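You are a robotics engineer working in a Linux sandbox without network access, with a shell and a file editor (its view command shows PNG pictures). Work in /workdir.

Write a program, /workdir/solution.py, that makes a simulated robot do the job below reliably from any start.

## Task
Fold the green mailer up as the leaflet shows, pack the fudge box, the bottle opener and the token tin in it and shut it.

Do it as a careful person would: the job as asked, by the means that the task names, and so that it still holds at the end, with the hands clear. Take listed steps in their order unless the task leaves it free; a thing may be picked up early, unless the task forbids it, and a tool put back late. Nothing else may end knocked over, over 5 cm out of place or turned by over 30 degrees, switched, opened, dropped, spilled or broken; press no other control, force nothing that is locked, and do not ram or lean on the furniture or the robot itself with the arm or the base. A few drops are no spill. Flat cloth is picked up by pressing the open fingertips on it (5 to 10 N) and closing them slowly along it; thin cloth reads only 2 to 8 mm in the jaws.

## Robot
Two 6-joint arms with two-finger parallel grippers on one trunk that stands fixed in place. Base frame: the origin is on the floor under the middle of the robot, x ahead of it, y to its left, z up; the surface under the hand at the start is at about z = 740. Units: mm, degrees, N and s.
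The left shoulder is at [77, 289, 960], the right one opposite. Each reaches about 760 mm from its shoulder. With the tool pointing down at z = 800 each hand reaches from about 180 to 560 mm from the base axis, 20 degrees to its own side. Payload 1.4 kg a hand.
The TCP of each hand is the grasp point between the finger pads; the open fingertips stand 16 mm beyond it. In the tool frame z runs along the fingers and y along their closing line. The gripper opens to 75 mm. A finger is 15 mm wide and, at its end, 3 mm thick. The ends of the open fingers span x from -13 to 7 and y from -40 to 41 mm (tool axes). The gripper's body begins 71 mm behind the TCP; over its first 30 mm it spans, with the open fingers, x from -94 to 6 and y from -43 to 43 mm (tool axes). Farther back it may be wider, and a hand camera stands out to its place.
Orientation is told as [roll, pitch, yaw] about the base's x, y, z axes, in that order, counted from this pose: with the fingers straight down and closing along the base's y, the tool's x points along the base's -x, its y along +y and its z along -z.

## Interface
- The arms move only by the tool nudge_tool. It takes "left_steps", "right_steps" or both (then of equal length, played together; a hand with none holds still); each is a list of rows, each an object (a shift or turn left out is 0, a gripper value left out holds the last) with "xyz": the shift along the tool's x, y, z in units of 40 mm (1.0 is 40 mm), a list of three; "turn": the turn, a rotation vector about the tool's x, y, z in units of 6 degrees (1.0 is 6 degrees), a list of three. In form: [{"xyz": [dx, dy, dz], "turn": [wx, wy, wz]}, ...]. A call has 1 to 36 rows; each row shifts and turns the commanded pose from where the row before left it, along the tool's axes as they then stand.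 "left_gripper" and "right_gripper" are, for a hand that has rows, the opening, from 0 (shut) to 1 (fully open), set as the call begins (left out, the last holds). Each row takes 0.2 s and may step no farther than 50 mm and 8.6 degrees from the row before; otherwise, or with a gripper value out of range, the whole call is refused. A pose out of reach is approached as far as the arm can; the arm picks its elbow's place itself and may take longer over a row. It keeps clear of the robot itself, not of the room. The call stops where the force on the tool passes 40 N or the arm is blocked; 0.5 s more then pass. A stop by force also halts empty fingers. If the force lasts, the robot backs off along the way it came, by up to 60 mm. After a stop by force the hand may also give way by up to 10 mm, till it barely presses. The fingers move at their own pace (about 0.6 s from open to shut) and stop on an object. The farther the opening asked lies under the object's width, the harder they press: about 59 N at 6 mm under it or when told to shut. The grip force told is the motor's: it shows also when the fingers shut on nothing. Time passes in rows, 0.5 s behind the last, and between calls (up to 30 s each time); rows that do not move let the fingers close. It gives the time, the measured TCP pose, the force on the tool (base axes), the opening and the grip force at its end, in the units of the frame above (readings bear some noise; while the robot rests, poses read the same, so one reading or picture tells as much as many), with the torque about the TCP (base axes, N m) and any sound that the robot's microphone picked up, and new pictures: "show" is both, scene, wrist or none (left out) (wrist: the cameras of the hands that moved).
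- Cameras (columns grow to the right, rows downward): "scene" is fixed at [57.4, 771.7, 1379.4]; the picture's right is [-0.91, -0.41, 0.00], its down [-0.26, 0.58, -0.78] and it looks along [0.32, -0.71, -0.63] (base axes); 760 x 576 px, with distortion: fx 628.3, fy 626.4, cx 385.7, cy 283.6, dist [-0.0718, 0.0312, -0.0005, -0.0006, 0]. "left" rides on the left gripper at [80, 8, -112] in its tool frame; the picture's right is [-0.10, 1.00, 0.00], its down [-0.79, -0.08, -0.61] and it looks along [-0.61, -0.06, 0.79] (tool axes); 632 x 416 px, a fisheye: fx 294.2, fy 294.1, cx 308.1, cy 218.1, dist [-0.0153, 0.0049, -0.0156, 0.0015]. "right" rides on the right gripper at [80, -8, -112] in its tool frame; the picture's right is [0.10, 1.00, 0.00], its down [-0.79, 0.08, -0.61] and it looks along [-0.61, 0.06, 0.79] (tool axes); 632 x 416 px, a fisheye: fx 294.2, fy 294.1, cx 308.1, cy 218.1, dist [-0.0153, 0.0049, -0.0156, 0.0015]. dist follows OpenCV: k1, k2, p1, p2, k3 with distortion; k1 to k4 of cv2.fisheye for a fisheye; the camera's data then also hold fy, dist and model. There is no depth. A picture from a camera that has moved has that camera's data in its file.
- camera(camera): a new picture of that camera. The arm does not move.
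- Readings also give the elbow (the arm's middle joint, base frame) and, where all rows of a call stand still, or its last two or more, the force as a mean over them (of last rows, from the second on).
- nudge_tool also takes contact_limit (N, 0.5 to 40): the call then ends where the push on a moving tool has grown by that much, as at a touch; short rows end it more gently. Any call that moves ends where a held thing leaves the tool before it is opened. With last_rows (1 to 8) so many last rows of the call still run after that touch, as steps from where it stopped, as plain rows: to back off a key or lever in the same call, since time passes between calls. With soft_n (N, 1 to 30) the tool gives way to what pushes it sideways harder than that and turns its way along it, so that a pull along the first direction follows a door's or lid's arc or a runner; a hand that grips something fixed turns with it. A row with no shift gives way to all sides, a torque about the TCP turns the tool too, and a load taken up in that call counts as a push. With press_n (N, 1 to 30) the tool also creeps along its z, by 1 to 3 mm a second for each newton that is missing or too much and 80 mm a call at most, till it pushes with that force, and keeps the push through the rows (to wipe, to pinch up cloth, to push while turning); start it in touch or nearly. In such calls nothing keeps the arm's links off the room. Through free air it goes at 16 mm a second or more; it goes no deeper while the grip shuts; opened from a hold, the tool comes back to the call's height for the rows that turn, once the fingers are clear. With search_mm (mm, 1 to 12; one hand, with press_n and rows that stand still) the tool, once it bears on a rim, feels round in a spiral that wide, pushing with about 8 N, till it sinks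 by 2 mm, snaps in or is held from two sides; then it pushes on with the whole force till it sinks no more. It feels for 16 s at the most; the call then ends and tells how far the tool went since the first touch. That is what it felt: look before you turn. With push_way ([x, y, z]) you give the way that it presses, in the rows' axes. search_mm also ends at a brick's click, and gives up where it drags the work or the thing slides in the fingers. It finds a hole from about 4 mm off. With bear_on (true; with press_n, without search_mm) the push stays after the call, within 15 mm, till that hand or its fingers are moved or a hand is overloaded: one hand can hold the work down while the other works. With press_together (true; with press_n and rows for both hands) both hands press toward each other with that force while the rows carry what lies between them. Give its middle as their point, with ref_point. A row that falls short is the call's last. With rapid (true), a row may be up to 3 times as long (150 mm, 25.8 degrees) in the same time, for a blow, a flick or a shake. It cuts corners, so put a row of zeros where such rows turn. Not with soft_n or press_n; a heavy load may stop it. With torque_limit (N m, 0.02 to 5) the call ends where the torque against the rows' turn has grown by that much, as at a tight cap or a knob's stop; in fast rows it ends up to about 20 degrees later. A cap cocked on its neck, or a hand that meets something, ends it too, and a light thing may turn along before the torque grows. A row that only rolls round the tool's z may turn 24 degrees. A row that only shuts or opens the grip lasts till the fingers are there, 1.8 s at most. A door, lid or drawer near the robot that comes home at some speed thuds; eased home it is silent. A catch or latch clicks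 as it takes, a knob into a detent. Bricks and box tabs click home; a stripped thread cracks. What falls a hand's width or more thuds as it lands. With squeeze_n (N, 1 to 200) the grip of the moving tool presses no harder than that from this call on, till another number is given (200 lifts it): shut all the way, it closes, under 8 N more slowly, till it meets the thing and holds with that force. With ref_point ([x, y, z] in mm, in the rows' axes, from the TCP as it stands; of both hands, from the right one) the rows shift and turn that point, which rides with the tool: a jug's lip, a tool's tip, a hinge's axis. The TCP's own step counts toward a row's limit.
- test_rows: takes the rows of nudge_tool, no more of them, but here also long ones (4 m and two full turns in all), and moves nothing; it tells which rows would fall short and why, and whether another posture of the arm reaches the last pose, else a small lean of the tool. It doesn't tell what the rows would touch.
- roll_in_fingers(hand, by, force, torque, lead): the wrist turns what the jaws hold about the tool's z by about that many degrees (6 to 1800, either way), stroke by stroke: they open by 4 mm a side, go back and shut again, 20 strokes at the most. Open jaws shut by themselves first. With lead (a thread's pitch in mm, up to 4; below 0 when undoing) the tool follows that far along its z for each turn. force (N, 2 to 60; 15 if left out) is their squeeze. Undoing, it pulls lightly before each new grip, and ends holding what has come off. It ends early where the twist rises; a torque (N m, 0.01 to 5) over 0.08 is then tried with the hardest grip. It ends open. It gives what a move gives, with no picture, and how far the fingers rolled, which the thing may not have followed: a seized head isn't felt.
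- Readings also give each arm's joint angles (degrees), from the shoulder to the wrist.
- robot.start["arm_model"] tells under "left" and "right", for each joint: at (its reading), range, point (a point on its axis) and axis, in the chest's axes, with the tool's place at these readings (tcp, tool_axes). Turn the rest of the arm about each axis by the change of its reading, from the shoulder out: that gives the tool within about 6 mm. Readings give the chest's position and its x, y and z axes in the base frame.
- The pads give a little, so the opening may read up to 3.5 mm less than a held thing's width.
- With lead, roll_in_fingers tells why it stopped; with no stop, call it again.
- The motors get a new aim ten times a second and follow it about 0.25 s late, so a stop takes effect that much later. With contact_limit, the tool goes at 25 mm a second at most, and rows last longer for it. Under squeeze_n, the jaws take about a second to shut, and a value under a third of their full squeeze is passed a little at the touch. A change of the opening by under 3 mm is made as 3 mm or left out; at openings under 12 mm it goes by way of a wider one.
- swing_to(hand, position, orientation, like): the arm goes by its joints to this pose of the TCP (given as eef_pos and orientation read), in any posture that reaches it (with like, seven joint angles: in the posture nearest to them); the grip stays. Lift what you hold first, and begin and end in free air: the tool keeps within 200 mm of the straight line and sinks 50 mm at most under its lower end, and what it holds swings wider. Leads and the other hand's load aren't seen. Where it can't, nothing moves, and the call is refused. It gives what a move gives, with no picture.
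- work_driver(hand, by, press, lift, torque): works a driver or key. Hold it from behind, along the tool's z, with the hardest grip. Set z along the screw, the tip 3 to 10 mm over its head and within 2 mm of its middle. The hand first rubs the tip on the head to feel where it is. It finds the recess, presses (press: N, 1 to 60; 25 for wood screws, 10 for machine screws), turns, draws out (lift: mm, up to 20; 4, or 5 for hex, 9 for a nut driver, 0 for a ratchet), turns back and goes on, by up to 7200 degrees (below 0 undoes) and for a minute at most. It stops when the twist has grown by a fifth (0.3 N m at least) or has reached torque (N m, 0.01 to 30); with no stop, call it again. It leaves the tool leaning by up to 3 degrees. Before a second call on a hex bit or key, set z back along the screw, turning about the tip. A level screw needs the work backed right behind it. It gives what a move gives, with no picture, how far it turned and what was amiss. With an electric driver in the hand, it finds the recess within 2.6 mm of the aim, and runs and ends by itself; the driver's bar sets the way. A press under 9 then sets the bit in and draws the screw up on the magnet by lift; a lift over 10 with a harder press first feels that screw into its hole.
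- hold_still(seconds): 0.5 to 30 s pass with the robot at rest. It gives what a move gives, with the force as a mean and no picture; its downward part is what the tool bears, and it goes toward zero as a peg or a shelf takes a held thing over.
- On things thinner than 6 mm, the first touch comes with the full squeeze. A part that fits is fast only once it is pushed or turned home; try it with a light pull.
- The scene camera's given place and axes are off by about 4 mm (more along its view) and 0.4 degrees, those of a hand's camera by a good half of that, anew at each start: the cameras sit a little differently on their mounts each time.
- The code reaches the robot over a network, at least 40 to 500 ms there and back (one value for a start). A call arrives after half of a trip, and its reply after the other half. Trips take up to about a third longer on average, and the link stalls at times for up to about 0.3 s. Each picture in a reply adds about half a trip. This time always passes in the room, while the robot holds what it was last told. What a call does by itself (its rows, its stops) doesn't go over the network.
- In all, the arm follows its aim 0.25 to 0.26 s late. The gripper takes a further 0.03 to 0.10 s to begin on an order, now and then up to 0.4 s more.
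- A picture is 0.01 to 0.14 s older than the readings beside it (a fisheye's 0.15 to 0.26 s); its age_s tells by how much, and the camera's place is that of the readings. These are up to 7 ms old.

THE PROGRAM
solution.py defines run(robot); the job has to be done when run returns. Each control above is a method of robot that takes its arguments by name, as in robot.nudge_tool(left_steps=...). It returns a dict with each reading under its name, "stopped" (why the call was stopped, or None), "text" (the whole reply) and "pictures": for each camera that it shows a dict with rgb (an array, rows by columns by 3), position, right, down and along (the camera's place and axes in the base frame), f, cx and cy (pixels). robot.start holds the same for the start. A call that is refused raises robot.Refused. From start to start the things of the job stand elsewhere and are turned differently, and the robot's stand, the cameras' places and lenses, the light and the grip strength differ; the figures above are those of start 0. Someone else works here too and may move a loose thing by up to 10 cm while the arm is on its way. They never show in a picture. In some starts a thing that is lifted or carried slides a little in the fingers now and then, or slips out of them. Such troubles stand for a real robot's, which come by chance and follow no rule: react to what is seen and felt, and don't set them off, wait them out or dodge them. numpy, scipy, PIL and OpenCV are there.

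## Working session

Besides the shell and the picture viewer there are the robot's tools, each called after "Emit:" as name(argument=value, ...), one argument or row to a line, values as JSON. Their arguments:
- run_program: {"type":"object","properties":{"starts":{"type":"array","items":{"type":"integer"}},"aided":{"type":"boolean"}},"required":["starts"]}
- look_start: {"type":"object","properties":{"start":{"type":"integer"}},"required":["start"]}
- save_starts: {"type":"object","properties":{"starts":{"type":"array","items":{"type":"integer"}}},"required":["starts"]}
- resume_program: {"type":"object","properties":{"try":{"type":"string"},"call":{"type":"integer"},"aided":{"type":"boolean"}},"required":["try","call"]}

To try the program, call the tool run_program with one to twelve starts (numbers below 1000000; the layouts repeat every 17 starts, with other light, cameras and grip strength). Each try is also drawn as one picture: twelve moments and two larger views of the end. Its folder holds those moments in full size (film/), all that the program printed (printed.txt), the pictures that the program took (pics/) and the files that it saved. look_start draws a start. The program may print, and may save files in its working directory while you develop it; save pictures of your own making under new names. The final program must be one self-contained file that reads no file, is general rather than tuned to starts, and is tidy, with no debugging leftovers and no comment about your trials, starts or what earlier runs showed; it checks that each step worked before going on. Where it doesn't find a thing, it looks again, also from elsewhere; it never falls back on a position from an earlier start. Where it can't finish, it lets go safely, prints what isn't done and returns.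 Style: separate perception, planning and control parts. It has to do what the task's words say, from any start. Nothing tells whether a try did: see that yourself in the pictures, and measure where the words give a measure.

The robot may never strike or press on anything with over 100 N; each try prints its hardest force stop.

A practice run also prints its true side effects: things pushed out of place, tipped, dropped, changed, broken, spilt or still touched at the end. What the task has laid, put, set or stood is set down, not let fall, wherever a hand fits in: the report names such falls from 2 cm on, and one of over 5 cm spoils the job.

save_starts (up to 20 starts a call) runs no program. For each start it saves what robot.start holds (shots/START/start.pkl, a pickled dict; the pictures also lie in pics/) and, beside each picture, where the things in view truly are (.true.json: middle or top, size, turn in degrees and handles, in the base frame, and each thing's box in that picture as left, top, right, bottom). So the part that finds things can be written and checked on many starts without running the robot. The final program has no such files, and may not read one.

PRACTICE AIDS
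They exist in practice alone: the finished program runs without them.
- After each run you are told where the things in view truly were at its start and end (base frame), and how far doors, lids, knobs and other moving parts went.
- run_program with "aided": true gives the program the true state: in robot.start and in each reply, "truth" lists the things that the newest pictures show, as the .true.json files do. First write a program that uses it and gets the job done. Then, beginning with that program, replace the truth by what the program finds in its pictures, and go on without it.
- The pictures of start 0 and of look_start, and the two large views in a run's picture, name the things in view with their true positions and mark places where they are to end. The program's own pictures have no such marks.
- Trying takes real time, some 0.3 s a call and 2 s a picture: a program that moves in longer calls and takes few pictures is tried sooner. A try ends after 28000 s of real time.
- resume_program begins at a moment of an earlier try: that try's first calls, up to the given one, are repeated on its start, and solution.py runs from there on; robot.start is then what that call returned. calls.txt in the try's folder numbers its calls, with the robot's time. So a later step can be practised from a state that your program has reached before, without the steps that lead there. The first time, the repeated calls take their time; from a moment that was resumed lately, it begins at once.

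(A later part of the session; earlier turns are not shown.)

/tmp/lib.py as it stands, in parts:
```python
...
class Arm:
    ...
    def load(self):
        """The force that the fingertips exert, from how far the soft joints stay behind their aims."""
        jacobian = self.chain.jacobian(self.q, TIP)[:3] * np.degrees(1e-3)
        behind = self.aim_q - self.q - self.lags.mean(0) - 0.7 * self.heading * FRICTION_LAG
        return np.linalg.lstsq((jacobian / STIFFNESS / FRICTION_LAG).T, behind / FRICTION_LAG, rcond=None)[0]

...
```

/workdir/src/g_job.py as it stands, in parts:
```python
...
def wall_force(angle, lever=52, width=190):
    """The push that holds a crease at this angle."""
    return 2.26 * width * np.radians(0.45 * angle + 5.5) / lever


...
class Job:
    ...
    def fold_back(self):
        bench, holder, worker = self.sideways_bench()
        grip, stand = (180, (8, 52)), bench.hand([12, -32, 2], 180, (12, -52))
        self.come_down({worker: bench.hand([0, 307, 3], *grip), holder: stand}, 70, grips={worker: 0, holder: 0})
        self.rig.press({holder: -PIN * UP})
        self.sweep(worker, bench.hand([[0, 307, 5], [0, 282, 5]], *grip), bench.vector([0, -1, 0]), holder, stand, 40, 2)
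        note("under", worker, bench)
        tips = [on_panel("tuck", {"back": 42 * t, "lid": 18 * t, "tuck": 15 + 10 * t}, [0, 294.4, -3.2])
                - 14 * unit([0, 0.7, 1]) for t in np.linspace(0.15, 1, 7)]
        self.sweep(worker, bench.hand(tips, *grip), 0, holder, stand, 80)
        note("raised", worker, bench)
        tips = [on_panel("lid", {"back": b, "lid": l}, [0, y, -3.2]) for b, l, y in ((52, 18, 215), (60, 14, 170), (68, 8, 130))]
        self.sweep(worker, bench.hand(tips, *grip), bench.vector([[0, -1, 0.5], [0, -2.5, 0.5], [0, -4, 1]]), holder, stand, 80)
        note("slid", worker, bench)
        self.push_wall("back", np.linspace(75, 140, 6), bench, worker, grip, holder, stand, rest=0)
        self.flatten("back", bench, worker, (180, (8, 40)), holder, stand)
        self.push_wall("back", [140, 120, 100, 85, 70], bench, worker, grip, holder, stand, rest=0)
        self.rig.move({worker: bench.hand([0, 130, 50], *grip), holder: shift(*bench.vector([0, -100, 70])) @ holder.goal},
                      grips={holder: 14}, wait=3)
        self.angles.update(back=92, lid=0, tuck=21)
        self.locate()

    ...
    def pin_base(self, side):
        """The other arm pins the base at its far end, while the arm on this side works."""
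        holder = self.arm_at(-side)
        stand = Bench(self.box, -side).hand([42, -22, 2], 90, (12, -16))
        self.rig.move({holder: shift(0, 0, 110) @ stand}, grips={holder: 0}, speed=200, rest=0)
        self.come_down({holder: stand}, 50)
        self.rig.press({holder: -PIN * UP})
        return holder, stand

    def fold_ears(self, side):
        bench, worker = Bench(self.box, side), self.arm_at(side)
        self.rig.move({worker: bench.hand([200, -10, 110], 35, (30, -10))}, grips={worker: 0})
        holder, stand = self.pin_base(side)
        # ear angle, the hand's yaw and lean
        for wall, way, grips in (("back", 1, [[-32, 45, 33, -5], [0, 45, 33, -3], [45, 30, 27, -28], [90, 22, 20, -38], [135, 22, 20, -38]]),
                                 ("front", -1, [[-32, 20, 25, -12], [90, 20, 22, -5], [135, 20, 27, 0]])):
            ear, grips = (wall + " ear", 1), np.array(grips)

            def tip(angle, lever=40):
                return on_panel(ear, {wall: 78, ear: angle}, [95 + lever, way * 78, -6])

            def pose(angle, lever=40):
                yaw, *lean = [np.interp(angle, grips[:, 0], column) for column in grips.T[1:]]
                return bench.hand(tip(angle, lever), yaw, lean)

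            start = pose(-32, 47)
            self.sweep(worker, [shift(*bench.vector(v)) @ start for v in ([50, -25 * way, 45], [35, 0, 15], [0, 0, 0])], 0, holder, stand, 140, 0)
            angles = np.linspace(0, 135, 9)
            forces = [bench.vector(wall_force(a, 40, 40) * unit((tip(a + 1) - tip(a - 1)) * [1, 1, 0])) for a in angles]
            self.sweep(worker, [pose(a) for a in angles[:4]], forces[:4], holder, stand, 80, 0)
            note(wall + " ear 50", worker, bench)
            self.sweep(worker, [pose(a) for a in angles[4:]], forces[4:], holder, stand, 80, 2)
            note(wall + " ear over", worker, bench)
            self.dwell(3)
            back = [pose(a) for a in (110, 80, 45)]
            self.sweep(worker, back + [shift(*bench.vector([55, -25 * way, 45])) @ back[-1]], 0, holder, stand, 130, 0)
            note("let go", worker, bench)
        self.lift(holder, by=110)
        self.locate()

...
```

```bash
cd /workdir; cat x/dev.py x/cal.py x/dbg.py; cat dry.py; cat plan.py; cat hull.py; cat lg; ls runs | tail -5; ls runs/033*
```

```text
JOB=None
def note(t,arm=None,bench=None):
    rig=JOB.rig;x=[]
    if arm:
        B=bench.frame[:3,:3].T
        x=[bench.tip(arm),'lag',B@gap(arm.goal,arm.pose)[:3],'load',B@arm.load,'w',arm.width]
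    s=[l for l in rig.reply['text'].split('\n') if 'sound' in l or 'heard' in l]
    log(round(rig.reply['t'],1),t,*x,tru(rig.reply),*s)
def need(n,a):
    if not globals().get('DRY') and (ang(JOB.rig,n) or 0)<a: raise Trouble(n+' too low')
def true_locate(self):
    if globals().get('DRY'): return
    self.rig.look();T=self.rig.seen['truth'];self.rig.reply=dict(self.rig.reply,truth=T)
    t=[t for t in T if t['name']=='green mailer']
    if t:self.box=flat_pose(*t[0]['centre'][:2],t[0]['yaw'])
    note('located')
if AID: Job.locate=true_locate
def state(job): return ({a.name:{n:v for n,v in a.__dict__.items() if n!='chain'} for a in job.rig.arms},{k:v for k,v in job.__dict__.items() if k!='rig'})
def run(robot):
    global JOB
    if FROM=='cal':
        rig,k=restore(robot,'/workdir/runs/005_start16/cal.pkl');job=Job(rig);job.box=k['M']
    elif FROM:
        S=pickle.load(open(FROM,'rb'));rig=Rig.__new__(Rig);rig.robot=robot;rig.reply=robot.start;rig.arms=S['arms'];job=Job(rig)
        for i,n in enumerate(('left','right')):
            a=Arm.__new__(Arm);a.__dict__=S['arms'][i];c=Chain.__new__(Chain);c.__dict__=a.chain;a.chain=c;setattr(rig,n,a)
        rig.arms=[rig.left,rig.right];job.__dict__.update(S['job'])
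    else: job=Job(Rig(robot));rig=job.rig
    JOB=job
    if globals().get('DRY'): robot.sync(rig)
    def mark(n):
        pickle.dump(dict(arms=[dict(a.__dict__,chain=a.chain.__dict__) for a in rig.arms],job={k:v for k,v in job.__dict__.items() if k!='rig'},t=rig.reply['t']),open(n.replace(' ','_')+'.pkl','wb'))
        log('==',n,rig.reply['t'])
    S=[s if isinstance(s,str) else s for s in Job.STEPS];i=S.index(FIRST);j=S.index(LAST)
    try:
        for s in S[i:j+1]:
            mark(s);w=s.split();getattr(job,w[0])(*map(int,w[1:]))
        mark('end')
    except Trouble as e: log('TROUBLE',e);print('trouble',e)
def calibrate(rig,M):
    for arm,s in((rig.left,1),(rig.right,-1)):
        other=rig.right if s==1 else rig.left
        rig.move({other:hand([300,-s*380,960]),arm:hand([330,s*200,940],-20*s)},grips={arm:75})
        c=M[:3,3]
        tips=[]
        for dx,dy,z,yaw,lx,ly in[(20,30,160,-20,-20,10),(40,60,110,-50,-20,20),(-40,90,90,20,0,30),(60,-40,80,-70,-30,10),(0,-40,130,0,-35,-10),(-70,20,70,-100,-20,15),(50,110,70,40,-20,10),(20,0,90,-35,-30,-10)]:
            rig.move({arm:hand(c+[dx,s*dy,z],s*yaw,(lx,s*ly))},rest=3)
            v=rig.look(arm);cam=fit_camera_to_blank(v,inv(M)@v.pose)
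            t=finger_tips(v,arm.nominal_mount)
            if t is not None:
                tips.append(t);t=np.median(tips,0)
                d=optimize.least_squares(lambda d:np.r_[(v.project(FINGER_CORNERS,shift(*d)@arm.nominal_mount)[0]-t).ravel()/.6,d/2],np.zeros(3)).x
                arm.mount=shift(*d)@arm.nominal_mount
            if cam is None: log('nofit');continue
            e=gap(M@cam@inv(arm.mount),arm.pose@shift(*-TIP));tr=gap(arm.pose,arm.goal)
            arm.sightings.append((arm.link_q,0,cam));w=arm.calibrate([M])
            log(arm.name,'pred err',e,'track',tr,w,len(tips))
        log(arm.errors,arm.mount[:3,3]-arm.nominal_mount[:3,3])
def save(rig,name,**k):
    pickle.dump(({a.name:{n:v for n,v in a.__dict__.items() if n!='chain'} for a in rig.arms},{a.name:a.chain.__dict__ for a in rig.arms},k),open(name,'wb'))
def restore(robot,f):
    A,C,k=pickle.load(open(f,'rb'));rig=Rig.__new__(Rig);rig.robot=robot;rig.arms=[]
    for n in('left','right'):
        a=Arm.__new__(Arm);a.__dict__=A[n];a.chain=Chain.__new__(Chain);a.chain.__dict__=C[n];setattr(rig,n,a);rig.arms.append(a)
    rig.reply=robot.start
    for a in rig.arms:
        if not hasattr(a,'lags'): a.lags=np.array([-FRICTION_LAG,FRICTION_LAG]);a.run_up=np.zeros(6)
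    return rig,k

def probe(rig,arm,poses):
    q,m=arm.joints_for(np.array(poses));P=arm.chain.read_pose(q);st=inv(np.concatenate([[arm.aim],P[:-1]]))@P
    t=rig.robot.test_rows(**{arm.name+'_steps':[{"xyz":(s[:3,3]/40).tolist(),"turn":(unrot(s)/6).tolist()} for s in st]})['text']
    return t,m.max()
def arc(name,a,rho,along=0,off=0):
    _,c,w,_=PANELS[name];w=np.array([*w,0.]);u=np.array([abs(w[1]),abs(w[0]),0.]);z=np.array([0,0,1.]);a=np.radians(a)
    return np.array([*c,BOARD/2])+u*along+rho*(w*np.cos(a)+z*np.sin(a))+off*(w*np.sin(a)-z*np.cos(a))
def ang(rig,n):
    for t in rig.reply.get('truth',[]):
        if t['name']=='green mailer '+n: return t['now']
def snapshots(rig):
    """dev: pickle the rig after every reply, keyed by the robot's time"""
    f=open('snap.pkl','wb');take=Rig.take
    def t(self,reply):
        take(self,reply)
        pickle.dump((round(reply['t'],2),{a.name:{n:v for n,v in a.__dict__.items() if n!='chain'} for a in self.arms}),f);f.flush()
    Rig.take=t
def resume(robot,run):
    rig,k=restore(robot,'/workdir/runs/005_start16/cal.pkl')
    if run:
        f=open(f'/workdir/runs/{run}_start16/snap.pkl','rb');S=[]
        while 1:
            try:S.append(pickle.load(f))
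            except EOFError:break
        t,A=min(S,key=lambda s:abs(s[0]-robot.start['t']))
        for a in rig.arms:a.__dict__.update(A[a.name])
        log('resumed',t,robot.start['t'])
    snapshots(rig);return rig,k
def true_M(rig):
    t=[t for t in rig.reply['truth'] if t['name']=='green mailer'][0]
    return flat_pose(*t['centre'][:2],t['yaw'])
import pickle, json, os, sys, time
LOG=open('log.txt','w')
def _f(x):
    if isinstance(x,np.ndarray): return np.round(x.astype(float),1).tolist()
    if isinstance(x,(float,np.floating)): return round(float(x),2)
    if isinstance(x,dict): return {k:_f(v) for k,v in x.items()}
    if isinstance(x,(list,tuple)): return [_f(v) for v in x]
    return x
def log(*a): print(*[_f(x) for x in a],file=LOG,flush=True)
def tru(reply):
    o={}
    for t in reply.get('truth',[]):
        n=t['name'].replace('green mailer ','').replace('left','L').replace('right','R').replace(' wall','')
        if 'now' in t: o[n]=t['now'] if abs(t["now"])>1.2 else None
        elif n=='green mailer': o['M']=t['centre']+[t['yaw'],t['tilt']]
    return ' '.join(f'{k}={v}' for k,v in sorted(o.items()) if v is not None)
"""kinematic stand-in: checks syntax, reach and row limits of solution.py"""
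import sys;sys.stderr=sys.stdout
import sys,os,pickle,runpy,numpy as np
os.makedirs('/tmp/dry',exist_ok=True);os.chdir('/tmp/dry')
G=runpy.run_path('/workdir/solution.py');g=G['run'].__globals__
from scipy.spatial.transform import Rotation
p0=np.array([[-3,0,5,12],[-25,0,-35,25],[-43,25,-85,30],[-43,-25,-85,30],[-70,0,-85,28],[-43,0,-130,32],[85,8,-118,25],[30,0,-118,20],[-43,0,-166,35]],float)
RAD=np.r_[p0[:,3],35,30,35,32,32];NM=['tip','fing','bodyA','bodyB','bodyC','motor','cam','boom','j5','j5m','j5n','j4','fore1','fore2']
def sph(a,q):
    P,pts,ax=a.chain.links(q);c=g['apply'](P,p0[:,:3]*[1,1 if a.name=='left' else -1,1])
    j4,el=pts[3],pts[2];w=c[8];out=ax[4]*np.sign(ax[4]@(pts[4]-w))
    return np.vstack([c,w+65*out,j4+50*out,j4,j4+.2*(el-j4),j4+.45*(el-j4)])
WARN=[]
sys.path.insert(0,'/workdir');from hull import hull,ball
def polydist(o,p):
    a=o[None];b=np.roll(o,-1,0)[None];p=p[:,None];t=np.clip(((p-a)*(b-a)).sum(-1)/((b-a)**2).sum(-1),0,1)
    d=np.linalg.norm(p-a-t[...,None]*(b-a),axis=-1).min(1)
    c=((a[...,1]>p[...,1])!=(b[...,1]>p[...,1]))&(p[...,0]<(b[...,0]-a[...,0])*(p[...,1]-a[...,1])/(b[...,1]-a[...,1]+1e-9)+a[...,0])
    return np.where(c.sum(1)%2,0,d)
import traceback
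def where():
    F=[f for f in traceback.extract_stack() if 'solution' in f.filename];f=F[1];return f.name+' '+f.line[:60].replace('self.','')+(' >'+F[2].line[:30] if F[2].name not in('move','send','sweep','press','grip') else '')
class Robot:
    class Refused(Exception): pass
    def __init__(s,n):
        s.start=pickle.load(open(f'/workdir/shots/{n}/start.pkl','rb'));s.r=dict(s.start);s.n=0
        s.a={h:g['Arm'](h,s.start) for h in('left','right')}
    def sync(s,rig):
        for a in rig.arms: s.a[a.name].aim=a.aim;s.a[a.name].q=a.q
    def nudge_tool(s,**k):
        s.n+=1;T={};Q={'left':[],'right':[]}
        for h,a in s.a.items():
            rows=k.get(h+'_steps',[]);assert len(rows)<=36;T[h]=[] if rows else [sph(a,a.q)]
            for row in rows:
                d=np.array(row.get('xyz',[0,0,0]))*40;w=np.array(row.get('turn',[0,0,0]))*6
                assert np.linalg.norm(d)<=50 and np.linalg.norm(w)<=8.6,(d,w)
                a.aim=a.aim@g['frame'](g['rot'](w),d);q=a.chain.solve(a.aim,a.q)[0];f=g['FRICTION_LAG'];a.q=np.clip(a.q,q-f,q+f);T[h].append(sph(a,a.q));Q[h].append(a.q)
            P=a.chain.read_pose(a.q);s.r[h+'_eef_pos']=P[:3,3];s.r[h+'_orientation']=Rotation.from_matrix(P[:3,:3]@g['DOWN']).as_euler('xyz',degrees=True)
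            s.r[h+'_joint angles']=np.insert(a.q,2,0)
            if h+'_gripper' in k: s.r[h+'_gripper_width']=75*k[h+'_gripper']
        d=np.linalg.norm(np.array(T['left'])[:,:,None]-np.array(T['right'])[:,None],axis=-1)-RAD[:,None]-RAD
        if d.min()<22: i=np.unravel_index(d.argmin(),d.shape);WARN.append(f"{where()}: {d.min():.0f} {NM[i[1]]}-{NM[i[2]]}")
        for h in T:
            c=np.array(T[h])[...,:3];d=np.linalg.norm(np.maximum(0,np.maximum(c-[163,440,855],[-200,-440,815]-c)),axis=-1)-RAD
            if d.min()<22: WARN.append(f"{where()}: stand {d.min():.0f} {h} {NM[d.min(0).argmin()]}")
            J=g.get('JOB')
            if J and J.angles.get('back') and Q[h]:
                a=s.a[h];H=hull(s.r[h+'_gripper_width'],1 if h=='left' else -1);PP=g['panel_poses'](J.angles)
                err=J.rig.left.errors if h=='left' else J.rig.right.errors
                qs=np.array(Q[h]);qs=np.vstack([qs,(qs[1:]+qs[:-1])/2]);TP=a.chain.true_pose(qs,err);best={}
                C={k:np.einsum('nij,pj->npi',TP[:,:3,:3],v)+TP[:,None,:3,3] for k,v in H.items()}
                off=TP[:,:3,3]-a.chain.read_pose(qs)[:,:3,3];S=np.array([sph(a,q) for q in qs])+off[:,None]
                for i in range(9,14): C[NM[i]]=S[:,i,None]+ball((0,0,0),RAD[i])
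                for n in J.__dict__.get('avoid',('lid','tuck',('wing',1),('wing',-1))):
                    for kk,c in C.items():
                        if kk=='tip': continue
                        L=g['apply'](np.linalg.inv(J.box@PP[n]),c.reshape(-1,3));L=L[np.abs(L[:,2])<15]
                        if len(L):
                            d=np.hypot(L[:,2]-1.3,polydist(np.array(g['PANELS'][n][3]),L[:,:2])).min()
                            if d<10 and d<best.get(n,(99,))[0]: best[n]=(d,kk)
                if best: WARN.append(f"{where()}: {h} "+' '.join(f'{n}:{k}={d:.0f}' for n,(d,k) in best.items()))
                z=min((c[...,2].min()-740,k) for k,c in C.items() if k!='tip')
                if z[0]<4: WARN.append(f"{where()}: {h} table {z[1]}={z[0]:.0f}")
        s.r['t']+=.7+.2*max(len(k.get(h+'_steps',[])) for h in s.a);return dict(s.r)
    def camera(s,camera): return dict(s.r)
    def swing_to(s,hand,position,orientation):
        s.a[hand].aim=g['frame'](Rotation.from_euler('xyz',orientation,degrees=True).as_matrix()@g['DOWN'],position);return s.nudge_tool(**{hand+'_steps':[{}]})
    def hold_still(s,seconds): s.r['t']+=seconds;return dict(s.r)
    def test_rows(s,**k): return dict(s.r,text='ok')
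r=Robot(int(sys.argv[1]) if len(sys.argv)>1 else 16)
if 'resume' in g:
    o=g['resume']
    def rs(*a):
        r.start['t']=1e9;x=o(*a);r.sync(x[0]);return x
    g['resume']=rs
    g['true_M']=lambda rig:g['flat_pose'](*g.get('DRY_M',(450,5,-92)))
g['DRY']=True;g['STIFFNESS']*=1000
g['run'](r);print('dry ok',r.n,'calls',round(r.r['t']),'s');print('\n'.join(dict.fromkeys(WARN)))
"""interactive clearance helper"""
import sys,pickle;sys.path.insert(0,'/workdir');sys.path.insert(0,'/tmp')
from lib import *
from hull import hull,ball
np.set_printoptions(precision=0,suppress=True,linewidth=160)
ST=pickle.load(open('/workdir/shots/16/start.pkl','rb'));ARM={1:Arm('right',ST),-1:Arm('left',ST)}
def polydist(o,p):
    a=o[None];b=np.roll(o,-1,0)[None];p=p[:,None];t=np.clip(((p-a)*(b-a)).sum(-1)/((b-a)**2).sum(-1),0,1)
    d=np.linalg.norm(p-a-t[...,None]*(b-a),axis=-1).min(1)
    c=((a[...,1]>p[...,1])!=(b[...,1]>p[...,1]))&(p[...,0]<(b[...,0]-a[...,0])*(p[...,1]-a[...,1])/(b[...,1]-a[...,1]+1e-9)+a[...,0])
    return np.where(c.sum(1)%2,0,d)
def cloud(side,pose,w=0):
    a=ARM[side];q,m=a.joints_for(pose[None]);q=q[0];T=pose@shift(*-TIP)
    C={k:apply(T,v) for k,v in hull(w,-side).items()}
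    P,pts,ax=a.chain.links(q);off=T[:3,3]-P[:3,3];j4,el=pts[3]+off,pts[2]+off;wr=apply(T,[-43,0,-166]);out=ax[4]*np.sign(ax[4]@(pts[4]+off-wr))
    for n,c,r in(('j5m',wr+65*out,35),('j5n',j4+50*out,30),('j4',j4,35),('f1',j4+.2*(el-j4),32),('f2',j4+.45*(el-j4),32)): C[n]=ball(c,r,150)
    marg=np.minimum(q-a.chain.limits[:,0],a.chain.limits[:,1]-q)
    return C,m[0],marg
def clear(side,pose,box,angles,names=('lid','tuck',('wing',1),('wing',-1)),w=0,skip=('tip',)):
    C,m,marg=cloud(side,pose,w);PP=panel_poses(angles);best=(99,'')
    for k,c in C.items():
        if k in skip: continue
        for n in names:
            L=apply(inv(box@PP[n]),c);L=L[np.abs(L[:,2])<best[0]]
            if len(L):
                d=np.hypot(L[:,2]-1.3,polydist(np.array(PANELS[n][3]),L[:,:2])).min()
                if d<best[0]: best=(d,f'{k}-{n if isinstance(n,str) else n[0]}')
        if c[:,2].min()-740<best[0] and k!='finger': best=(c[:,2].min()-740,k+'-table')
        d=np.linalg.norm(np.maximum(0,np.maximum(c-[163,440,855],[-200,-440,815]-c)),axis=-1).min()-22
        if d<best[0]: best=(d,k+'-stand')
    return best[0],best[1],m,marg.min(),marg.argmin()+1
def show(*a,**k):
    r=clear(*a,**k);return f'{r[0]:.0f}:{r[1]} j{r[4]}:{r[3]:.0f}'+(f' MISS{r[2]:.0f}' if r[2]>1 else '')
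import numpy as np
def box(x,y,z,st=7):
    g=np.stack(np.meshgrid(*[np.linspace(a,b,max(2,int((b-a)/st)+1)) for a,b in(x,y,z)],indexing='ij'),-1)
    m=np.ones(g.shape[:3],bool);m[1:-1,1:-1,1:-1]=False;return g[m]
def ball(c,r,n=60):
    i=np.arange(n)+.5;p=np.arccos(1-2*i/n);t=np.pi*(1+5**.5)*i
    return np.array(c)+r*np.c_[np.cos(t)*np.sin(p),np.sin(t)*np.sin(p),np.cos(p)]
def hull(w,side=1):
    """points in the tool frame, names"""
    P={}
    f=[]
    for z in np.arange(16,-72,-5.):
        x0=np.interp(-z,[-16,10,35,55,71],[-13,-27,-52,-88,-90]);t=np.interp(-z,[-16,44,71],[3,22,22])
        for s in(-1,1):
            for x in np.linspace(x0,7,max(2,int((7-x0)/7))):
                f+=[[x,s*w/2,z],[x,s*min(w/2+t,max(43,w/2+3)),z]]
    f=np.array(f);P['tip']=f[f[:,2]>-15];P['finger']=f[f[:,2]<=-15]
    P['body']=box((-94,6),(-43,43),(-101,-71))
    P['motor']=np.array([[-43+33*np.cos(a),33*np.sin(a),z] for a in np.arange(0,6.28,.25) for z in np.arange(-101,-200,-8)])
    P['cam']=np.vstack([ball((88,8*side,-120),24),box((-10,80),(-6,6),(-135,-120))])
    return P
#!/usr/bin/env python3
"""print the log of the last run; only changed truths"""
import sys,re,glob
d=sorted(glob.glob('/workdir/runs/*'+(sys.argv[1] if len(sys.argv)>1 else '')+'*'))[-1];old={}
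for l in open(d+'/log.txt'):
    l=l.rstrip();T=re.findall(r'((?:[LR] )?[A-Za-z]+(?: ear| wing| flap)?)=(\[[^]]*\]|[-0-9.]+)',l.replace('lid wing','wing'))
    l=re.sub(r' ?((?:[LR] )?[A-Za-z]+(?: ear| wing| flap)?)=(\[[^]]*\]|[-0-9.]+)','',l.replace('lid wing','wing'))
    o=[]
    for k,v in T:
        v=eval(v);a=v if isinstance(v,list) else [v]
        if k not in old or max(abs(x-y) for x,y in zip(a,old[k]))>1.05: old[k]=a;o.append(f'{k}={v}')
    if T:
        for k in list(old):
            if k not in dict(T) : o.append(k+'=_');del old[k]
    print(re.sub(r'(\d)\.0\b',r'\1',(l+' | '+' '.join(o)).replace(', ',' '))[:260])
029_start16
030_start16
031_start16
032_start16
033_start16
calls.txt
end.pkl
film
film.png
fold_back.pkl
fold_front.pkl
log.txt
pics
printed.txt
solution.py
turn_square.pkl
```

View /workdir/runs/033_start16/film.png

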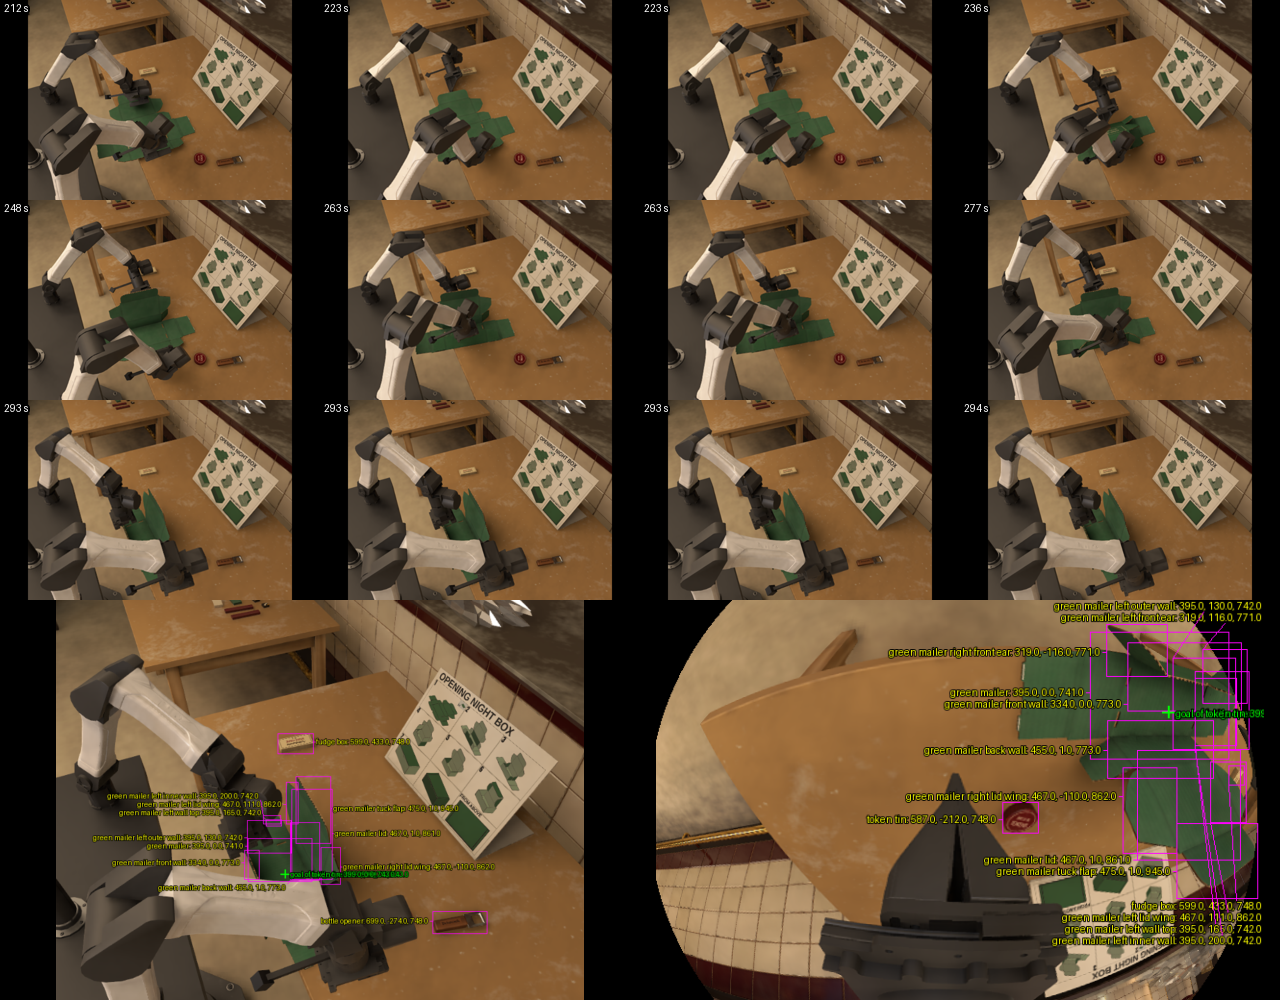

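```bash
cd /workdir; ./lg 033 | tail -32; ./lg 031 | head -60; cat runs/033*/printed.txt | head -20
```

```text
== fold_back 214 | 
225.3 under [1 280.2 2.7] lag [-1 1.8 2.3] load [0 -1 -0.3] w 0 | M=[419 3 741 -6 0] front=19.5 tuck flap=21.1
229.3 raised [-1.6 171.1 186.2] lag [1.6 -6.5 2.2] load [-0.5 -2.1 0.5] w 0 | back=44.1 lid=13.2 tuck flap=30.5
232.2 slid [2.1 85.4 73.2] lag [-2.1 3.5 -6.8] load [-2.8 -5.4 -1.2] w 0 | back=71 lid=3.5 tuck flap=21.3
234.2 pushed [5.9 15.3 42.2] lag [-5.9 6.7 -4] load [-2.2 -6.4 -6.8] w 0 | L back ear=-4.7 R back ear=-4.7 back=137.9 lid=1.4
236.1 drive 0 0 [5.1 10.2 37.6] lag [-5.1 5.6 -5.4] load [-2.2 -8.7 -12.4] w 0 | L back ear=-21.6 R back ear=-21.6 back=144.6 lid=-4.6
237.3 drive 0.5 -0.5 [6.1 8 32.3] lag [-6.2 4.8 -4.8] load [-3.7 -9.8 -15.5] w 0 | L back ear=-28.7 R back ear=-28.7 back=147.7 lid=-9.2 tuck flap=19.5
238.5 drive 1.2 -1.1 [6.7 6.4 27.1] lag [-6.7 3.9 -4.6] load [-4.5 -10.2 -19.5] w 0 | L back ear=-46 R back ear=-46 back=152.2 lid=-15.9
239.7 drive 2.3 -1.8 [6.5 3.7 21.3] lag [-6.5 6.7 1.2] load [-3.1 -7.5 -18.7] w 0 | L back ear=-70.7 R back ear=-70.7 back=159.1 lid=-26.3 tuck flap=18.2
240.9 drive 0.8 -2.4 [6.1 4.2 21.3] lag [-6.1 6.1 1.2] load [-3.9 -7.1 -17.5] w 0 | L back ear=-72.1 R back ear=-72.1
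242.1 drive -0.6 -3 [5.9 4.6 21.5] lag [-5.9 5.8 1] load [-4.6 -6.7 -16.2] w 0 | 
244.8 pushed [-3.6 79.7 51] lag [3.6 1.3 -2.3] load [2.8 2.2 0.5] w 0 | L back ear=-38.2 M=[421 5 741 -6 0] R back ear=-38.2 back=92.1 lid=-9.8 tuck flap=_
247.6 located | front=21 tuck flap=18.2
== fold_front 247.6 | 
255.9 drive 0 0 [35.7 -112 13.4] lag [-5.7 -6 -2.4] load [-1.9 6.1 -4.5] w 0 | M=[420 8 742 -8 0] back=90.7 front=25.8 tuck flap=_
257.5 drive -0.9 -0.6 [35.8 -107.9 28.8] lag [-5.8 -0.1 -3.8] load [-3.2 6.4 -5.6] w 0 | M=[419 8 744 -8 2] front=34.2
259.1 drive -0.9 -1.1 [37.8 -98.4 41.7] lag [-7.8 15.4 -2.7] load [-5.4 9.5 -7] w 0 | front=48.3
260.8 drive 1.4 -1.9 [33.5 -41.1 55] lag [-3.5 -7.9 -7] load [-2.9 7.4 -5] w 0 | front=105.8
263 drive 0.6 -2.3 [37.8 -25.8 38.6] lag [-7.8 -1.2 3.4] load [-3 6.2 -1.4] w 0 | M=[416 6 742 -12 0] front=130.8
264.6 drive 0.2 -3 [36 -20.5 35.7] lag [-6 0.5 -0.7] load [-5.3 8.6 -6.4] w 0 | L front ear=-3.1 L outer=-1.3 R front ear=-3.2 front=138.2
265.8 drive 0 0 [37.9 -19.2 32.5] lag [-7.9 3.4 -0.3] load [-3.6 13.1 -16.2] w 0 | L front ear=-8.6 R front ear=-8.6 front=141.7
267.1 drive 0.9 -0.8 [36.8 -16.9 29.8] lag [-6.8 4.1 -2.3] load [-5.2 15.3 -21.6] w 0 | L front ear=-17.9 R front ear=-17.9 front=145.8
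268.4 drive 2.5 -1.5 [36.2 -15.7 27] lag [-6.2 5.4 -4.5] load [-6.5 16.8 -27.7] w 0 | L front ear=-26.9 R front ear=-26.9 front=149.1
269.6 drive 5 -2.1 [36.1 -14.3 25.3] lag [-6.1 3.9 -2.8] load [-6.4 16.6 -28.8] w 0 | L front ear=-36.2 R front ear=-36.2 front=151.9
270.8 drive 6.7 -2.7 [35.5 -13.1 22.6] lag [-5.5 2.7 -0] load [-6.3 15.8 -28.6] w 0 | L front ear=-51.2 R front ear=-51.2 front=156
272 drive 7.1 -3 [35.3 -11.3 18.6] lag [-5.3 1 3.9] load [-5 12.7 -25.4] w 0 | L front ear=-72.7 R front ear=-72.7 front=161.9
274.2 pushed [30 -82.2 45.8] lag [0 1.2 2.9] load [0.7 -1.2 2.5] w 0 | L front ear=-35.7 M=[420 7 741 -9 0] R front ear=-35.7 front=92.3
276.7 located | tuck flap=18.2
== turn_square 276.7 | 
285.6 gripped [46.1 -64.7 41.5] lag [-1.1 1.7 0.4] load [-0.5 -0.1 -1.3] w 2.6 | back=89.4 front=85.9 R back ear=_ tuck flap=_
293.1 located | M=[395 0 741 -90 0] tuck flap=18.2 L outer=_
== end 293.1 | 
== fold_ears 1 290.6 | 
308.4 back ear 50 [123.9 25.3 18.1] lag [2.1 11.9 7.3] load [-3.8 4.9 -1.8] w 0 | M=[394 3 741 -89 0] R back ear=59.6 back=77.9 front=82.1
310.6 back ear over [61.5 33.9 37.1] lag [10.4 -3.7 -10.2] load [-2.7 3.1 -2.5] w 0 | R back ear=141.2 back=73.8 lid=11.2
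314.5 held | 
316.5 let go [184 24 73.2] lag [-0.5 -8.7 -3.5] load [3.5 -6.6 3.5] w 0 | R back ear=81.4 lid=_
320.3 front ear 50 [127.9 -37.7 24] lag [-1.8 0.4 1.3] load [-3 2.3 -2.5] w 0 | R front ear=43.7 front=84.6
322.3 front ear over [62.8 -35.3 31.3] lag [9.1 5.1 -4.5] load [-1.2 -0.8 -0.1] w 0 | R front ear=144.1 front=73.8
326.1 held | 
328.4 let go [184.1 -11.2 70.1] lag [-0.6 -4.1 -0.4] load [1.8 -2.7 3.4] w 0 | R front ear=83.1
331.1 located | lid=11.2 tuck flap=21.5 back=_
== fold_ears -1 331.1 | 
348.9 back ear 50 [125.8 24.6 18.7] lag [0.2 12.7 6.7] load [-4.8 5.4 -1.8] w 0 | L back ear=59.5 back=77.3 lid=_ tuck flap=_
351.1 back ear over [65.4 31.3 30.3] lag [6.5 -1 -3.4] load [-2.2 2.5 0.1] w 0 | L back ear=137.1 M=[396 4 741 -89 0] back=74.2 lid=11.1
355.1 held | 
357.2 let go [183.8 23.8 73.5] lag [-0.4 -8.5 -3.8] load [3.8 -7 2.8] w 0 | L back ear=79.1 lid=_
360.9 front ear 50 [127.8 -42 22.9] lag [-1.8 4.7 2.5] load [-2.7 2.4 -2.1] w 0 | L front ear=36.2 front=86.7
362.9 front ear over [63.1 -35.4 30.7] lag [8.7 5.2 -3.8] load [-0.8 -1.4 -0.1] w 0 | L front ear=145.3 front=73.5
366.8 held | 
369 let go [182.6 -8.5 69.7] lag [0.9 -6.8 0] load [4.3 -6.4 5.3] w 0 | L front ear=83.9
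371.6 located | lid=11.1 back=_
== roll_side 1 371.6 | 
380.4 landed [196.5 -6.1 6.5] lag [0.7 -2 -5.1] load [-1 4.2 -13.8] w 74.6 | front=_ lid=_
381.8 gathered [198.3 -5.3 6.5] lag [-1.1 -2.7 -5] load [-0.9 3.3 -12.1] w 64.4 | 
385.4 shut [199.9 -5.6 5.6] lag [-1.7 -2.4 -4.1] load [0.2 1 -20.6] w 61.7 | 
387.8 tilted [194.4 -5.7 19.6] lag [1.1 -2.3 -3.8] load [-1.9 -0.5 -13.9] w 58.1 | M=[394 4 742 -89 0] R inner=26.7
390 again [207.4 -4.3 8] lag [-4.1 -3.7 -5.4] load [1.5 -1.9 -14.6] w 74.6 | R inner=6.7 R top=-1.6
392.7 shut [199.6 -3.9 7.6] lag [-1.4 -4.1 -5] load [1.3 -0 -16.9] w 58.7 | 
394.5 tilted [193.2 -5 20.4] lag [1.8 -3 -3.6] load [-2 -0.9 -13.4] w 58.1 | R inner=29.7 R top=_
397.8 pinched [219.4 -9.2 75.2] lag [0.6 1.2 1.6] load [1 0.6 -2.1] w 74.9 | R inner=8.8
397.8 located | 
415 under [226.9 -16.1 2.9] lag [-8.9 1.1 1.1] load [-6.7 2.6 -4.3] w 0 | back=74.2 front=73.4 lid=11.1 R back ear=_
418.4 raised [124.5 -15.5 77.5] lag [0.5 0.5 -2.5] load [-2.2 1.2 -0.7] w 0 | R back ear=82.5 R inner=14.1 R outer=69.8 R top=4.4 lid=_
421.7 upright [81.3 -27.5 67.3] lag [2.5 7.5 -1.8] load [-6.5 4.6 -2.8] w 49.8 | R back ear=131.7 R front ear=129.9 R inner=25.3 R outer=99.5 R top=24 back=72.6 front=72.1
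425.1 rolled [64.9 -20.9 58.4] lag [10.6 0.9 -11.5] load [-2.4 2 -6.6] w 49.8 | R back ear=130.3 R front ear=127.8 R inner=55.3 R outer=100.7 R top=40.1 back=68.4 front=68.9
428.3 down [68.5 -18.8 59.5] lag [14 -1.2 -37.5] load [-8.5 11.9 -29.7] w 37.6 | R front ear=130.6 R inner=69 R top=29.4
435.4 near [73.1 -17.5 64.1] lag [19.4 -2.5 -44.1] load [-6.3 11.5 -28.4] w 25.4 | R back ear=132.3 R front ear=131.9 R inner=76.4 R outer=102.1 R top=21.9
441.2 shut [73.3 -17.3 64.1] lag [19.2 -2.7 -44.1] load [-6.4 11.6 -28.7] w 25.1 | 
442.5 open [70.7 -14.7 60.8] lag [21.8 -5.3 -40.8] load [-4.8 9.2 -24.4] w 35 | R back ear=129.2 R front ear=129.3 R inner=68.3 R top=30.7
444.8 located | M=[395 6 741 -89 0] R back ear=81.4 R front ear=83.1 R inner=44.3 R outer=58.9 R top=24.3 front=67.5 lid=11.2 back=_
== end 444.8 | 
```

```bash
cd /workdir; python3 - <<'E'
s=open('src/g_job.py').read()
s=s.replace('[[-32, 45, 33, -5], [0, 45, 33, -3]','[[-58, 50, 33, 0], [0, 45, 33, -3]').replace('[[-32, 20, 25, -12], [90','[[-58, 20, 25, -15], [90')
s=s.replace('{wall: 78, ear: angle}, [95 + lever, way * 78, -6]','{wall: 88, ear: angle}, [95 + lever, way * 75, -6]')
s=s.replace('start = pose(-32, 47)','start = pose(-58, 47)').replace('for v in ([50, -25 * way, 45], [35, 0, 15], [0, 0, 0])]','for v in ([75, -35 * way, 45], [45, 0, 15], [0, 0, 0])]')
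s=s.replace('angles = np.linspace(0, 135, 9)','angles = np.linspace(-35, 135, 11)').replace('wall_force(a, 40, 40) * unit','wall_force(a + 25, 40, 36) * unit')
s=s.replace('angles[:4]], forces[:4]','angles[:6]], forces[:6]').replace('angles[4:]], forces[4:]','angles[6:]], forces[6:]')
s=s.replace('self.angles.update(back=92, lid=0, tuck=21)','self.angles.update(back=90, lid=-10, tuck=18)')
open('src/g_job.py','w').write(s)
import pickle
S=pickle.load(open('runs/033_start16/end.pkl','rb'));S['job']['angles'].update(lid=-10,back=89);pickle.dump(S,open('runs/033_start16/end.pkl','wb'))
E
./mk 33:end "fold_ears 1" "roll_side 1"
```

```text
resume 033_start16 call 146 t 293.1 293.1 end.pkl
dry ok 62 calls 132 s
fold_ears sweep(worker, [pose(a) for a in angles[6:]], forces[6:]: right ('wing', 1):j5m=7
roll_side sweep(worker, [straddle(47, tilt, height)], bench.vecto: 7 j5m-j5m
roll_side sweep(worker, [straddle(47, tilt, height)], bench.vecto: right tuck:j5m=8
roll_side rig.move({worker: straddle(11, 0, 18)}, push={worker: bench.: 13 j5m-j5m
roll_side rig.move({worker: straddle(11, 0, 18)}, push={worker: bench.: right tuck:j5m=6
roll_side rig.move({worker: straddle(11, 0, 14)}, push={worker: bench.: right tuck:j5m=7
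roll_side rig.grip({worker: 0}, squeeze_n=40): right tuck:j5m=8
roll_side rig.move({worker: straddle(11, 0, 18)}, grips={worker: 30}, : right tuck:j5m=8
roll_side lift(worker, holder, by=100) >self.rig.move({arm: shift(0, 0: right tuck:j5m=6
```

```bash
cd /workdir; sed -i 's/hand(\[42, -22, 2\], 90, (12, -16))/hand([48, -22, 2], 90, (13, -16))/' src/g_job.py; ./mk 33:end "fold_ears 1" "roll_side 1"
```

```text
resume 033_start16 call 146 t 293.1 293.1 end.pkl
dry ok 62 calls 132 s
fold_ears sweep(worker, [pose(a) for a in angles[6:]], forces[6:]: right ('wing', 1):j5m=7
roll_side sweep(worker, [straddle(47, tilt, height)], bench.vecto: 17 j5m-j5m
roll_side sweep(worker, [straddle(47, tilt, height)], bench.vecto: right tuck:j5m=8
roll_side rig.move({worker: straddle(11, 0, 18)}, push={worker: bench.: right tuck:j5m=6
roll_side rig.move({worker: straddle(11, 0, 14)}, push={worker: bench.: right tuck:j5m=7
roll_side rig.grip({worker: 0}, squeeze_n=40): right tuck:j5m=8
roll_side rig.move({worker: straddle(11, 0, 18)}, grips={worker: 30}, : right tuck:j5m=8
roll_side lift(worker, holder, by=100) >self.rig.move({arm: shift(0, 0: right tuck:j5m=6
```

Emit:
resume_program(
  try="033_start16",
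  call=146,
  aided=true,
)

```text
start 16: the program ran to its end; ended at 451 s after 72 calls; force stops 0; side effects: none; picture: runs/034_start16/film.png
truly, at the start (base frame, mm): green mailer middle [448.0, 8.0, 741.0], turned -94.0 degrees; fudge box middle [599.0, 433.0, 748.0], turned 173.0 degrees; green mailer inside top [452.0, 7.0, 743.0], turned -94.0 degrees; bottle opener middle [699.0, -274.0, 748.0], turned -14.0 degrees; token tin middle [587.0, -212.0, 748.0], turned 62.0 degrees; green mailer left front ear middle [367.0, 134.0, 741.0], turned to -0.0 degrees (shut 90.0, open 0.0); green mailer front wall middle [358.0, 13.0, 741.0], turned to -0.0 degrees (shut 90.0, open 0.0); green mailer left outer wall middle [456.0, 137.0, 741.0], turned to -0.0 degrees (shut 90.0, open 0.0); green mailer left wall top middle [459.0, 172.0, 741.0], turned to 0.0 degrees (shut 90.0, open 0.0); green mailer right front ear middle [351.0, -108.0, 741.0], turned to -0.0 degrees (shut 90.0, open 0.0); green mailer left inner wall middle [461.0, 206.0, 741.0], turned to 0.0 degrees (shut 90.0, open 0.0); green mailer left back ear middle [545.0, 123.0, 741.0], turned to 0.0 degrees (shut 90.0, open 0.0); green mailer right outer wall middle [440.0, -122.0, 741.0], turned to -0.0 degrees (shut 90.0, open 0.0); green mailer back wall middle [538.0, 2.0, 741.0], turned to -0.0 degrees (shut 90.0, open 0.0); green mailer right wall top middle [437.0, -157.0, 741.0], turned to 0.0 degrees (shut 90.0, open 0.0); green mailer right inner wall middle [435.0, -191.0, 741.0], turned to 0.0 degrees (shut 90.0, open 0.0)
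truly, at the end (base frame, mm): green mailer middle [396.0, 2.0, 741.0], turned -89.0 degrees; fudge box middle [599.0, 433.0, 748.0], turned 173.0 degrees; green mailer inside top [400.0, 2.0, 743.0], turned -89.0 degrees; bottle opener middle [699.0, -274.0, 748.0], turned -14.0 degrees; token tin middle [587.0, -212.0, 748.0], turned 62.0 degrees; green mailer right wall top middle [397.0, -94.0, 805.0], turned to 75.3 degrees (shut 90.0, open 0.0); green mailer left front ear middle [359.0, 100.0, 775.0], turned to 81.6 degrees (shut 90.0, open 0.0); green mailer right front ear middle [361.0, -94.0, 775.0], turned to 89.5 degrees (shut 90.0, open 0.0); green mailer right inner wall middle [397.0, -90.0, 775.0], turned to 103.9 degrees (shut 90.0, open 0.0); green mailer right outer wall middle [397.0, -97.0, 773.0], turned to 89.7 degrees (shut 90.0, open 0.0); green mailer right lid wing middle [480.0, -108.0, 860.0], turned to 0.3 degrees (shut 90.0, open 0.0); green mailer front wall middle [334.0, 1.0, 773.0], turned to 83.3 degrees (shut 90.0, open 0.0); green mailer right back ear middle [434.0, -93.0, 775.0], turned to 89.5 degrees (shut 90.0, open 0.0); green mailer left back ear middle [432.0, 101.0, 775.0], turned to 80.1 degrees (shut 90.0, open 0.0); green mailer lid middle [479.0, 2.0, 859.0], turned to -10.0 degrees (shut 90.0, open 0.0); green mailer left lid wing middle [478.0, 113.0, 860.0], turned to 0.6 degrees (shut 90.0, open 0.0)
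truly, parts that move: green mailer left front ear turns from 90 (shut) to 0 (open) degrees: -0 at the start, -72.7 to 142 on the way, 81.6 at the end; green mailer front wall turns from 90 (shut) to 0 (open) degrees: -0 at the start, -0 to 161.9 on the way, 83.3 at the end; green mailer left outer wall turns from 90 (shut) to 0 (open) degrees: -0 at the start, -1.3 to 0.1 on the way, 0 at the end; green mailer left wall top turns from 90 (shut) to 0 (open) degrees: 0 at the start, 0 to 0.4 on the way, 0.3 at the end; green mailer right front ear turns from 90 (shut) to 0 (open) degrees: -0 at the start, -72.7 to 142.3 on the way, 89.5 at the end; green mailer left inner wall turns from 90 (shut) to 0 (open) degrees: 0 at the start, 0 to 0 on the way, -0 at the end; green mailer left back ear turns from 90 (shut) to 0 (open) degrees: 0 at the start, -72.7 to 139.8 on the way, 80.1 at the end; green mailer right outer wall turns from 90 (shut) to 0 (open) degrees: -0 at the start, -0.2 to 92.3 on the way, 89.7 at the end
```

```bash
cd /workdir; ./lg
```

```text
== fold_ears 1 293.1 | 
311.1 back ear 50 [124.9 20.9 10.8] lag [1.4 12.7 7.3] load [-4.2 5.1 -2.7] w 0 | L front ear=-35.7 M=[395 0 741 -90 0] R back ear=59.6 R front ear=-35.7 back=89.1 front=86.1
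313.4 back ear over [65.8 28.7 24.3] lag [6.1 -2.6 -5.8] load [-2.7 2.9 -2.2] w 0 | L back ear=-38.1 R back ear=138.1 back=83.5
317.2 held | 
319.2 let go [185 20.8 65.7] lag [-1.6 -9.4 -2.6] load [2.7 -6.4 2.1] w 0 | R back ear=79.3 R front ear=_
323.4 front ear 50 [125.9 -30.3 19.6] lag [0.4 -3.3 -1.4] load [-1.2 0.4 -1.2] w 0 | R front ear=50.4
325.4 front ear over [66.2 -28.9 20.1] lag [5.7 2.8 -1.7] load [-1.4 -0.4 0.1] w 0 | R front ear=141.6 front=83.6
329.2 held | 
331.6 let go [183.9 -2.9 63.1] lag [-0.4 -8.5 0] load [2.6 -4.8 4.1] w 0 | R front ear=81.8
334.2 located | lid=-10 L back ear=_
== fold_ears -1 334.2 | 
352.1 back ear 50 [126 21.4 12.6] lag [0.3 12.3 5.6] load [-4.5 5.7 -1.4] w 0 | L back ear=59.2 lid=_
354.4 back ear over [65.7 29.4 23.2] lag [6.2 -3.2 -4.7] load [-1.8 2.1 -1.2] w 0 | L back ear=139.4
358.2 held | 
360.3 let go [183.4 18.1 65.8] lag [0 -6.7 -2.7] load [3.1 -6.2 1.9] w 0 | L back ear=80.3 L front ear=_
364.5 front ear 50 [125.5 -32.2 20.6] lag [0.8 -1.5 -2.4] load [-0.9 0.5 -0.9] w 0 | L front ear=49.9 front=89.7
366.7 front ear over [66.9 -29.8 20.8] lag [5 3.7 -2.3] load [-0.6 -1.5 0.2] w 0 | L front ear=141.2 front=84.5
370.4 held | 
372.9 let go [182.2 -3.1 64.8] lag [1.3 -8.4 -1.7] load [3.8 -5.9 4.6] w 0 | L front ear=81.8
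375.5 located | M=[397 1 741 -90 0] lid=-10 back=_
== raise_side 1 375.5 | 
385.4 landed [196.3 -5.9 6.6] lag [0.9 -2.1 -5.2] load [-1.1 3.5 -12.6] w 74.6 | front=_ lid=_
386.9 gathered [197.1 -5 6.6] lag [0.1 -3 -5.2] load [-0.9 2.1 -10.4] w 66.3 | 
395.3 shut [197.5 -5.3 5.8] lag [-0.5 -2.7 -4.3] load [-0.1 0.8 -20.7] w 66.3 | 
397.8 tilted [192 -5.6 19.9] lag [2.3 -2.4 -4.1] load [-2.1 -0.8 -12.3] w 62.4 | R inner=16.2 R top=11.2
400 again [204.1 -3.8 7.2] lag [-2 -4.2 -4.7] load [2.1 -3.5 -11.3] w 74.9 | R inner=_ R top=_
402.7 shut [197.3 -4.1 7.1] lag [-0.2 -3.9 -4.5] load [1.9 -1.9 -13.7] w 63 | 
405.1 tilted [192 -5.4 20.7] lag [1.8 -2.7 -3.9] load [-2.1 -0.7 -13.1] w 60.1 | R inner=24.2 R top=4.5
408.3 pinched [217.9 -5 78.2] lag [0.9 -3 -1.4] load [0.6 -1.4 -0.7] w 74.9 | R inner=6 R top=_
408.3 located | 
425.1 under [227.5 -14.1 2.6] lag [-9.5 -0.9 1.4] load [-6.9 2 -4.4] w 0 | back=83.1 front=83.5
428.6 raised [125.4 -14.4 77.8] lag [-0.4 -0.6 -2.9] load [-3.2 1.7 -1.5] w 0 | R back ear=85.1 R front ear=85.7 R inner=11.1 R outer=69.8 R top=4.3 back=81.5
== roll_side 1 428.6 | 
431.7 upright [95.1 -27.4 69.4] lag [-2.3 7.4 1] load [-9.4 7.1 -3.5] w 46.9 | R back ear=105 R front ear=108.9 R inner=19.8 R outer=92.3 R top=27
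434.6 rolled [77.2 -18.9 63.8] lag [1 -1.1 -2.5] load [-1.5 0.1 -4] w 46.9 | R back ear=96 R front ear=97.5 R outer=91.1 R top=69.5
436.5 down -0.8 [76.6 -18.3 59.3] lag [0.9 -1.7 -2.4] load [-0.8 -0.2 -3] w 46.9 | R inner=23.8 R top=74.8
438.3 down -1.2 [76 -17.9 49.3] lag [1.1 -2.1 -3.2] load [-1.2 -0 -4] w 46.9 | R front ear=95.7 R inner=35.9 R top=79.4
439.9 down -1.7 [76.1 -19 35.2] lag [0.9 -1 -2.2] load [-1.4 -0.1 -3.7] w 46.9 | R inner=51.7 back=82.7
442.7 shut [90.5 -23.3 14] lag [4.5 3.3 3.9] load [-1.4 -0.1 -3.8] w 17.5 | R back ear=89.5 R front ear=89.5 R inner=97 R outer=89.6 R top=74.3
444.8 pressed [96.3 -22.2 6] lag [-1.3 2.2 8] load [1 -1.6 -10.6] w 9.2 | R inner=104.6 R top=75.6
445.8 hard [95.7 -22.6 6] lag [-0.7 2.6 8] load [1 -1.5 -10.7] w 8.6 | 
447.6 open [103.2 -22.5 14.4] lag [-8.2 2.5 3.6] load [-0.7 -0.1 2.2] w 29.7 | 
450.2 located | lid=-10 back=_
== end 450.2 | 
```

```bash
cd /workdir; tail -22 runs/034*/calls.txt | cut -c1-250; grep -ril "click" runs/034*/ | head; ls runs/034*/film runs/034*/pics | head -40
```

```text
197 408.3 s nudge_tool
198 408.6 s camera
199 411.9 s nudge_tool
200 415.9 s nudge_tool
201 417.8 s nudge_tool
202 419.2 s nudge_tool
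203 421.2 s nudge_tool
204 422.9 s nudge_tool
205 425.1 s nudge_tool
206 428.6 s nudge_tool
207 430.1 s nudge_tool
208 431.7 s nudge_tool
209 434.6 s nudge_tool
210 436.5 s nudge_tool
211 438.3 s nudge_tool
212 439.9 s nudge_tool
213 442.7 s nudge_tool
214 444.8 s nudge_tool
215 445.8 s nudge_tool
216 447.6 s nudge_tool
217 450.2 s nudge_tool
218 450.6 s camera
runs/034_start16/film:
00_212s.png
01_236s.png
02_251s.png
03_282s.png
04_301s.png
05_334s.png
06_335s.png
07_376s.png
08_376s.png
09_409s.png
10_430s.png
11_451s.png

runs/034_start16/pics:
202_scene.json
202_scene.png
221_scene.json
221_scene.png
240_scene.json
240_scene.png
261_scene.json
261_scene.png
```

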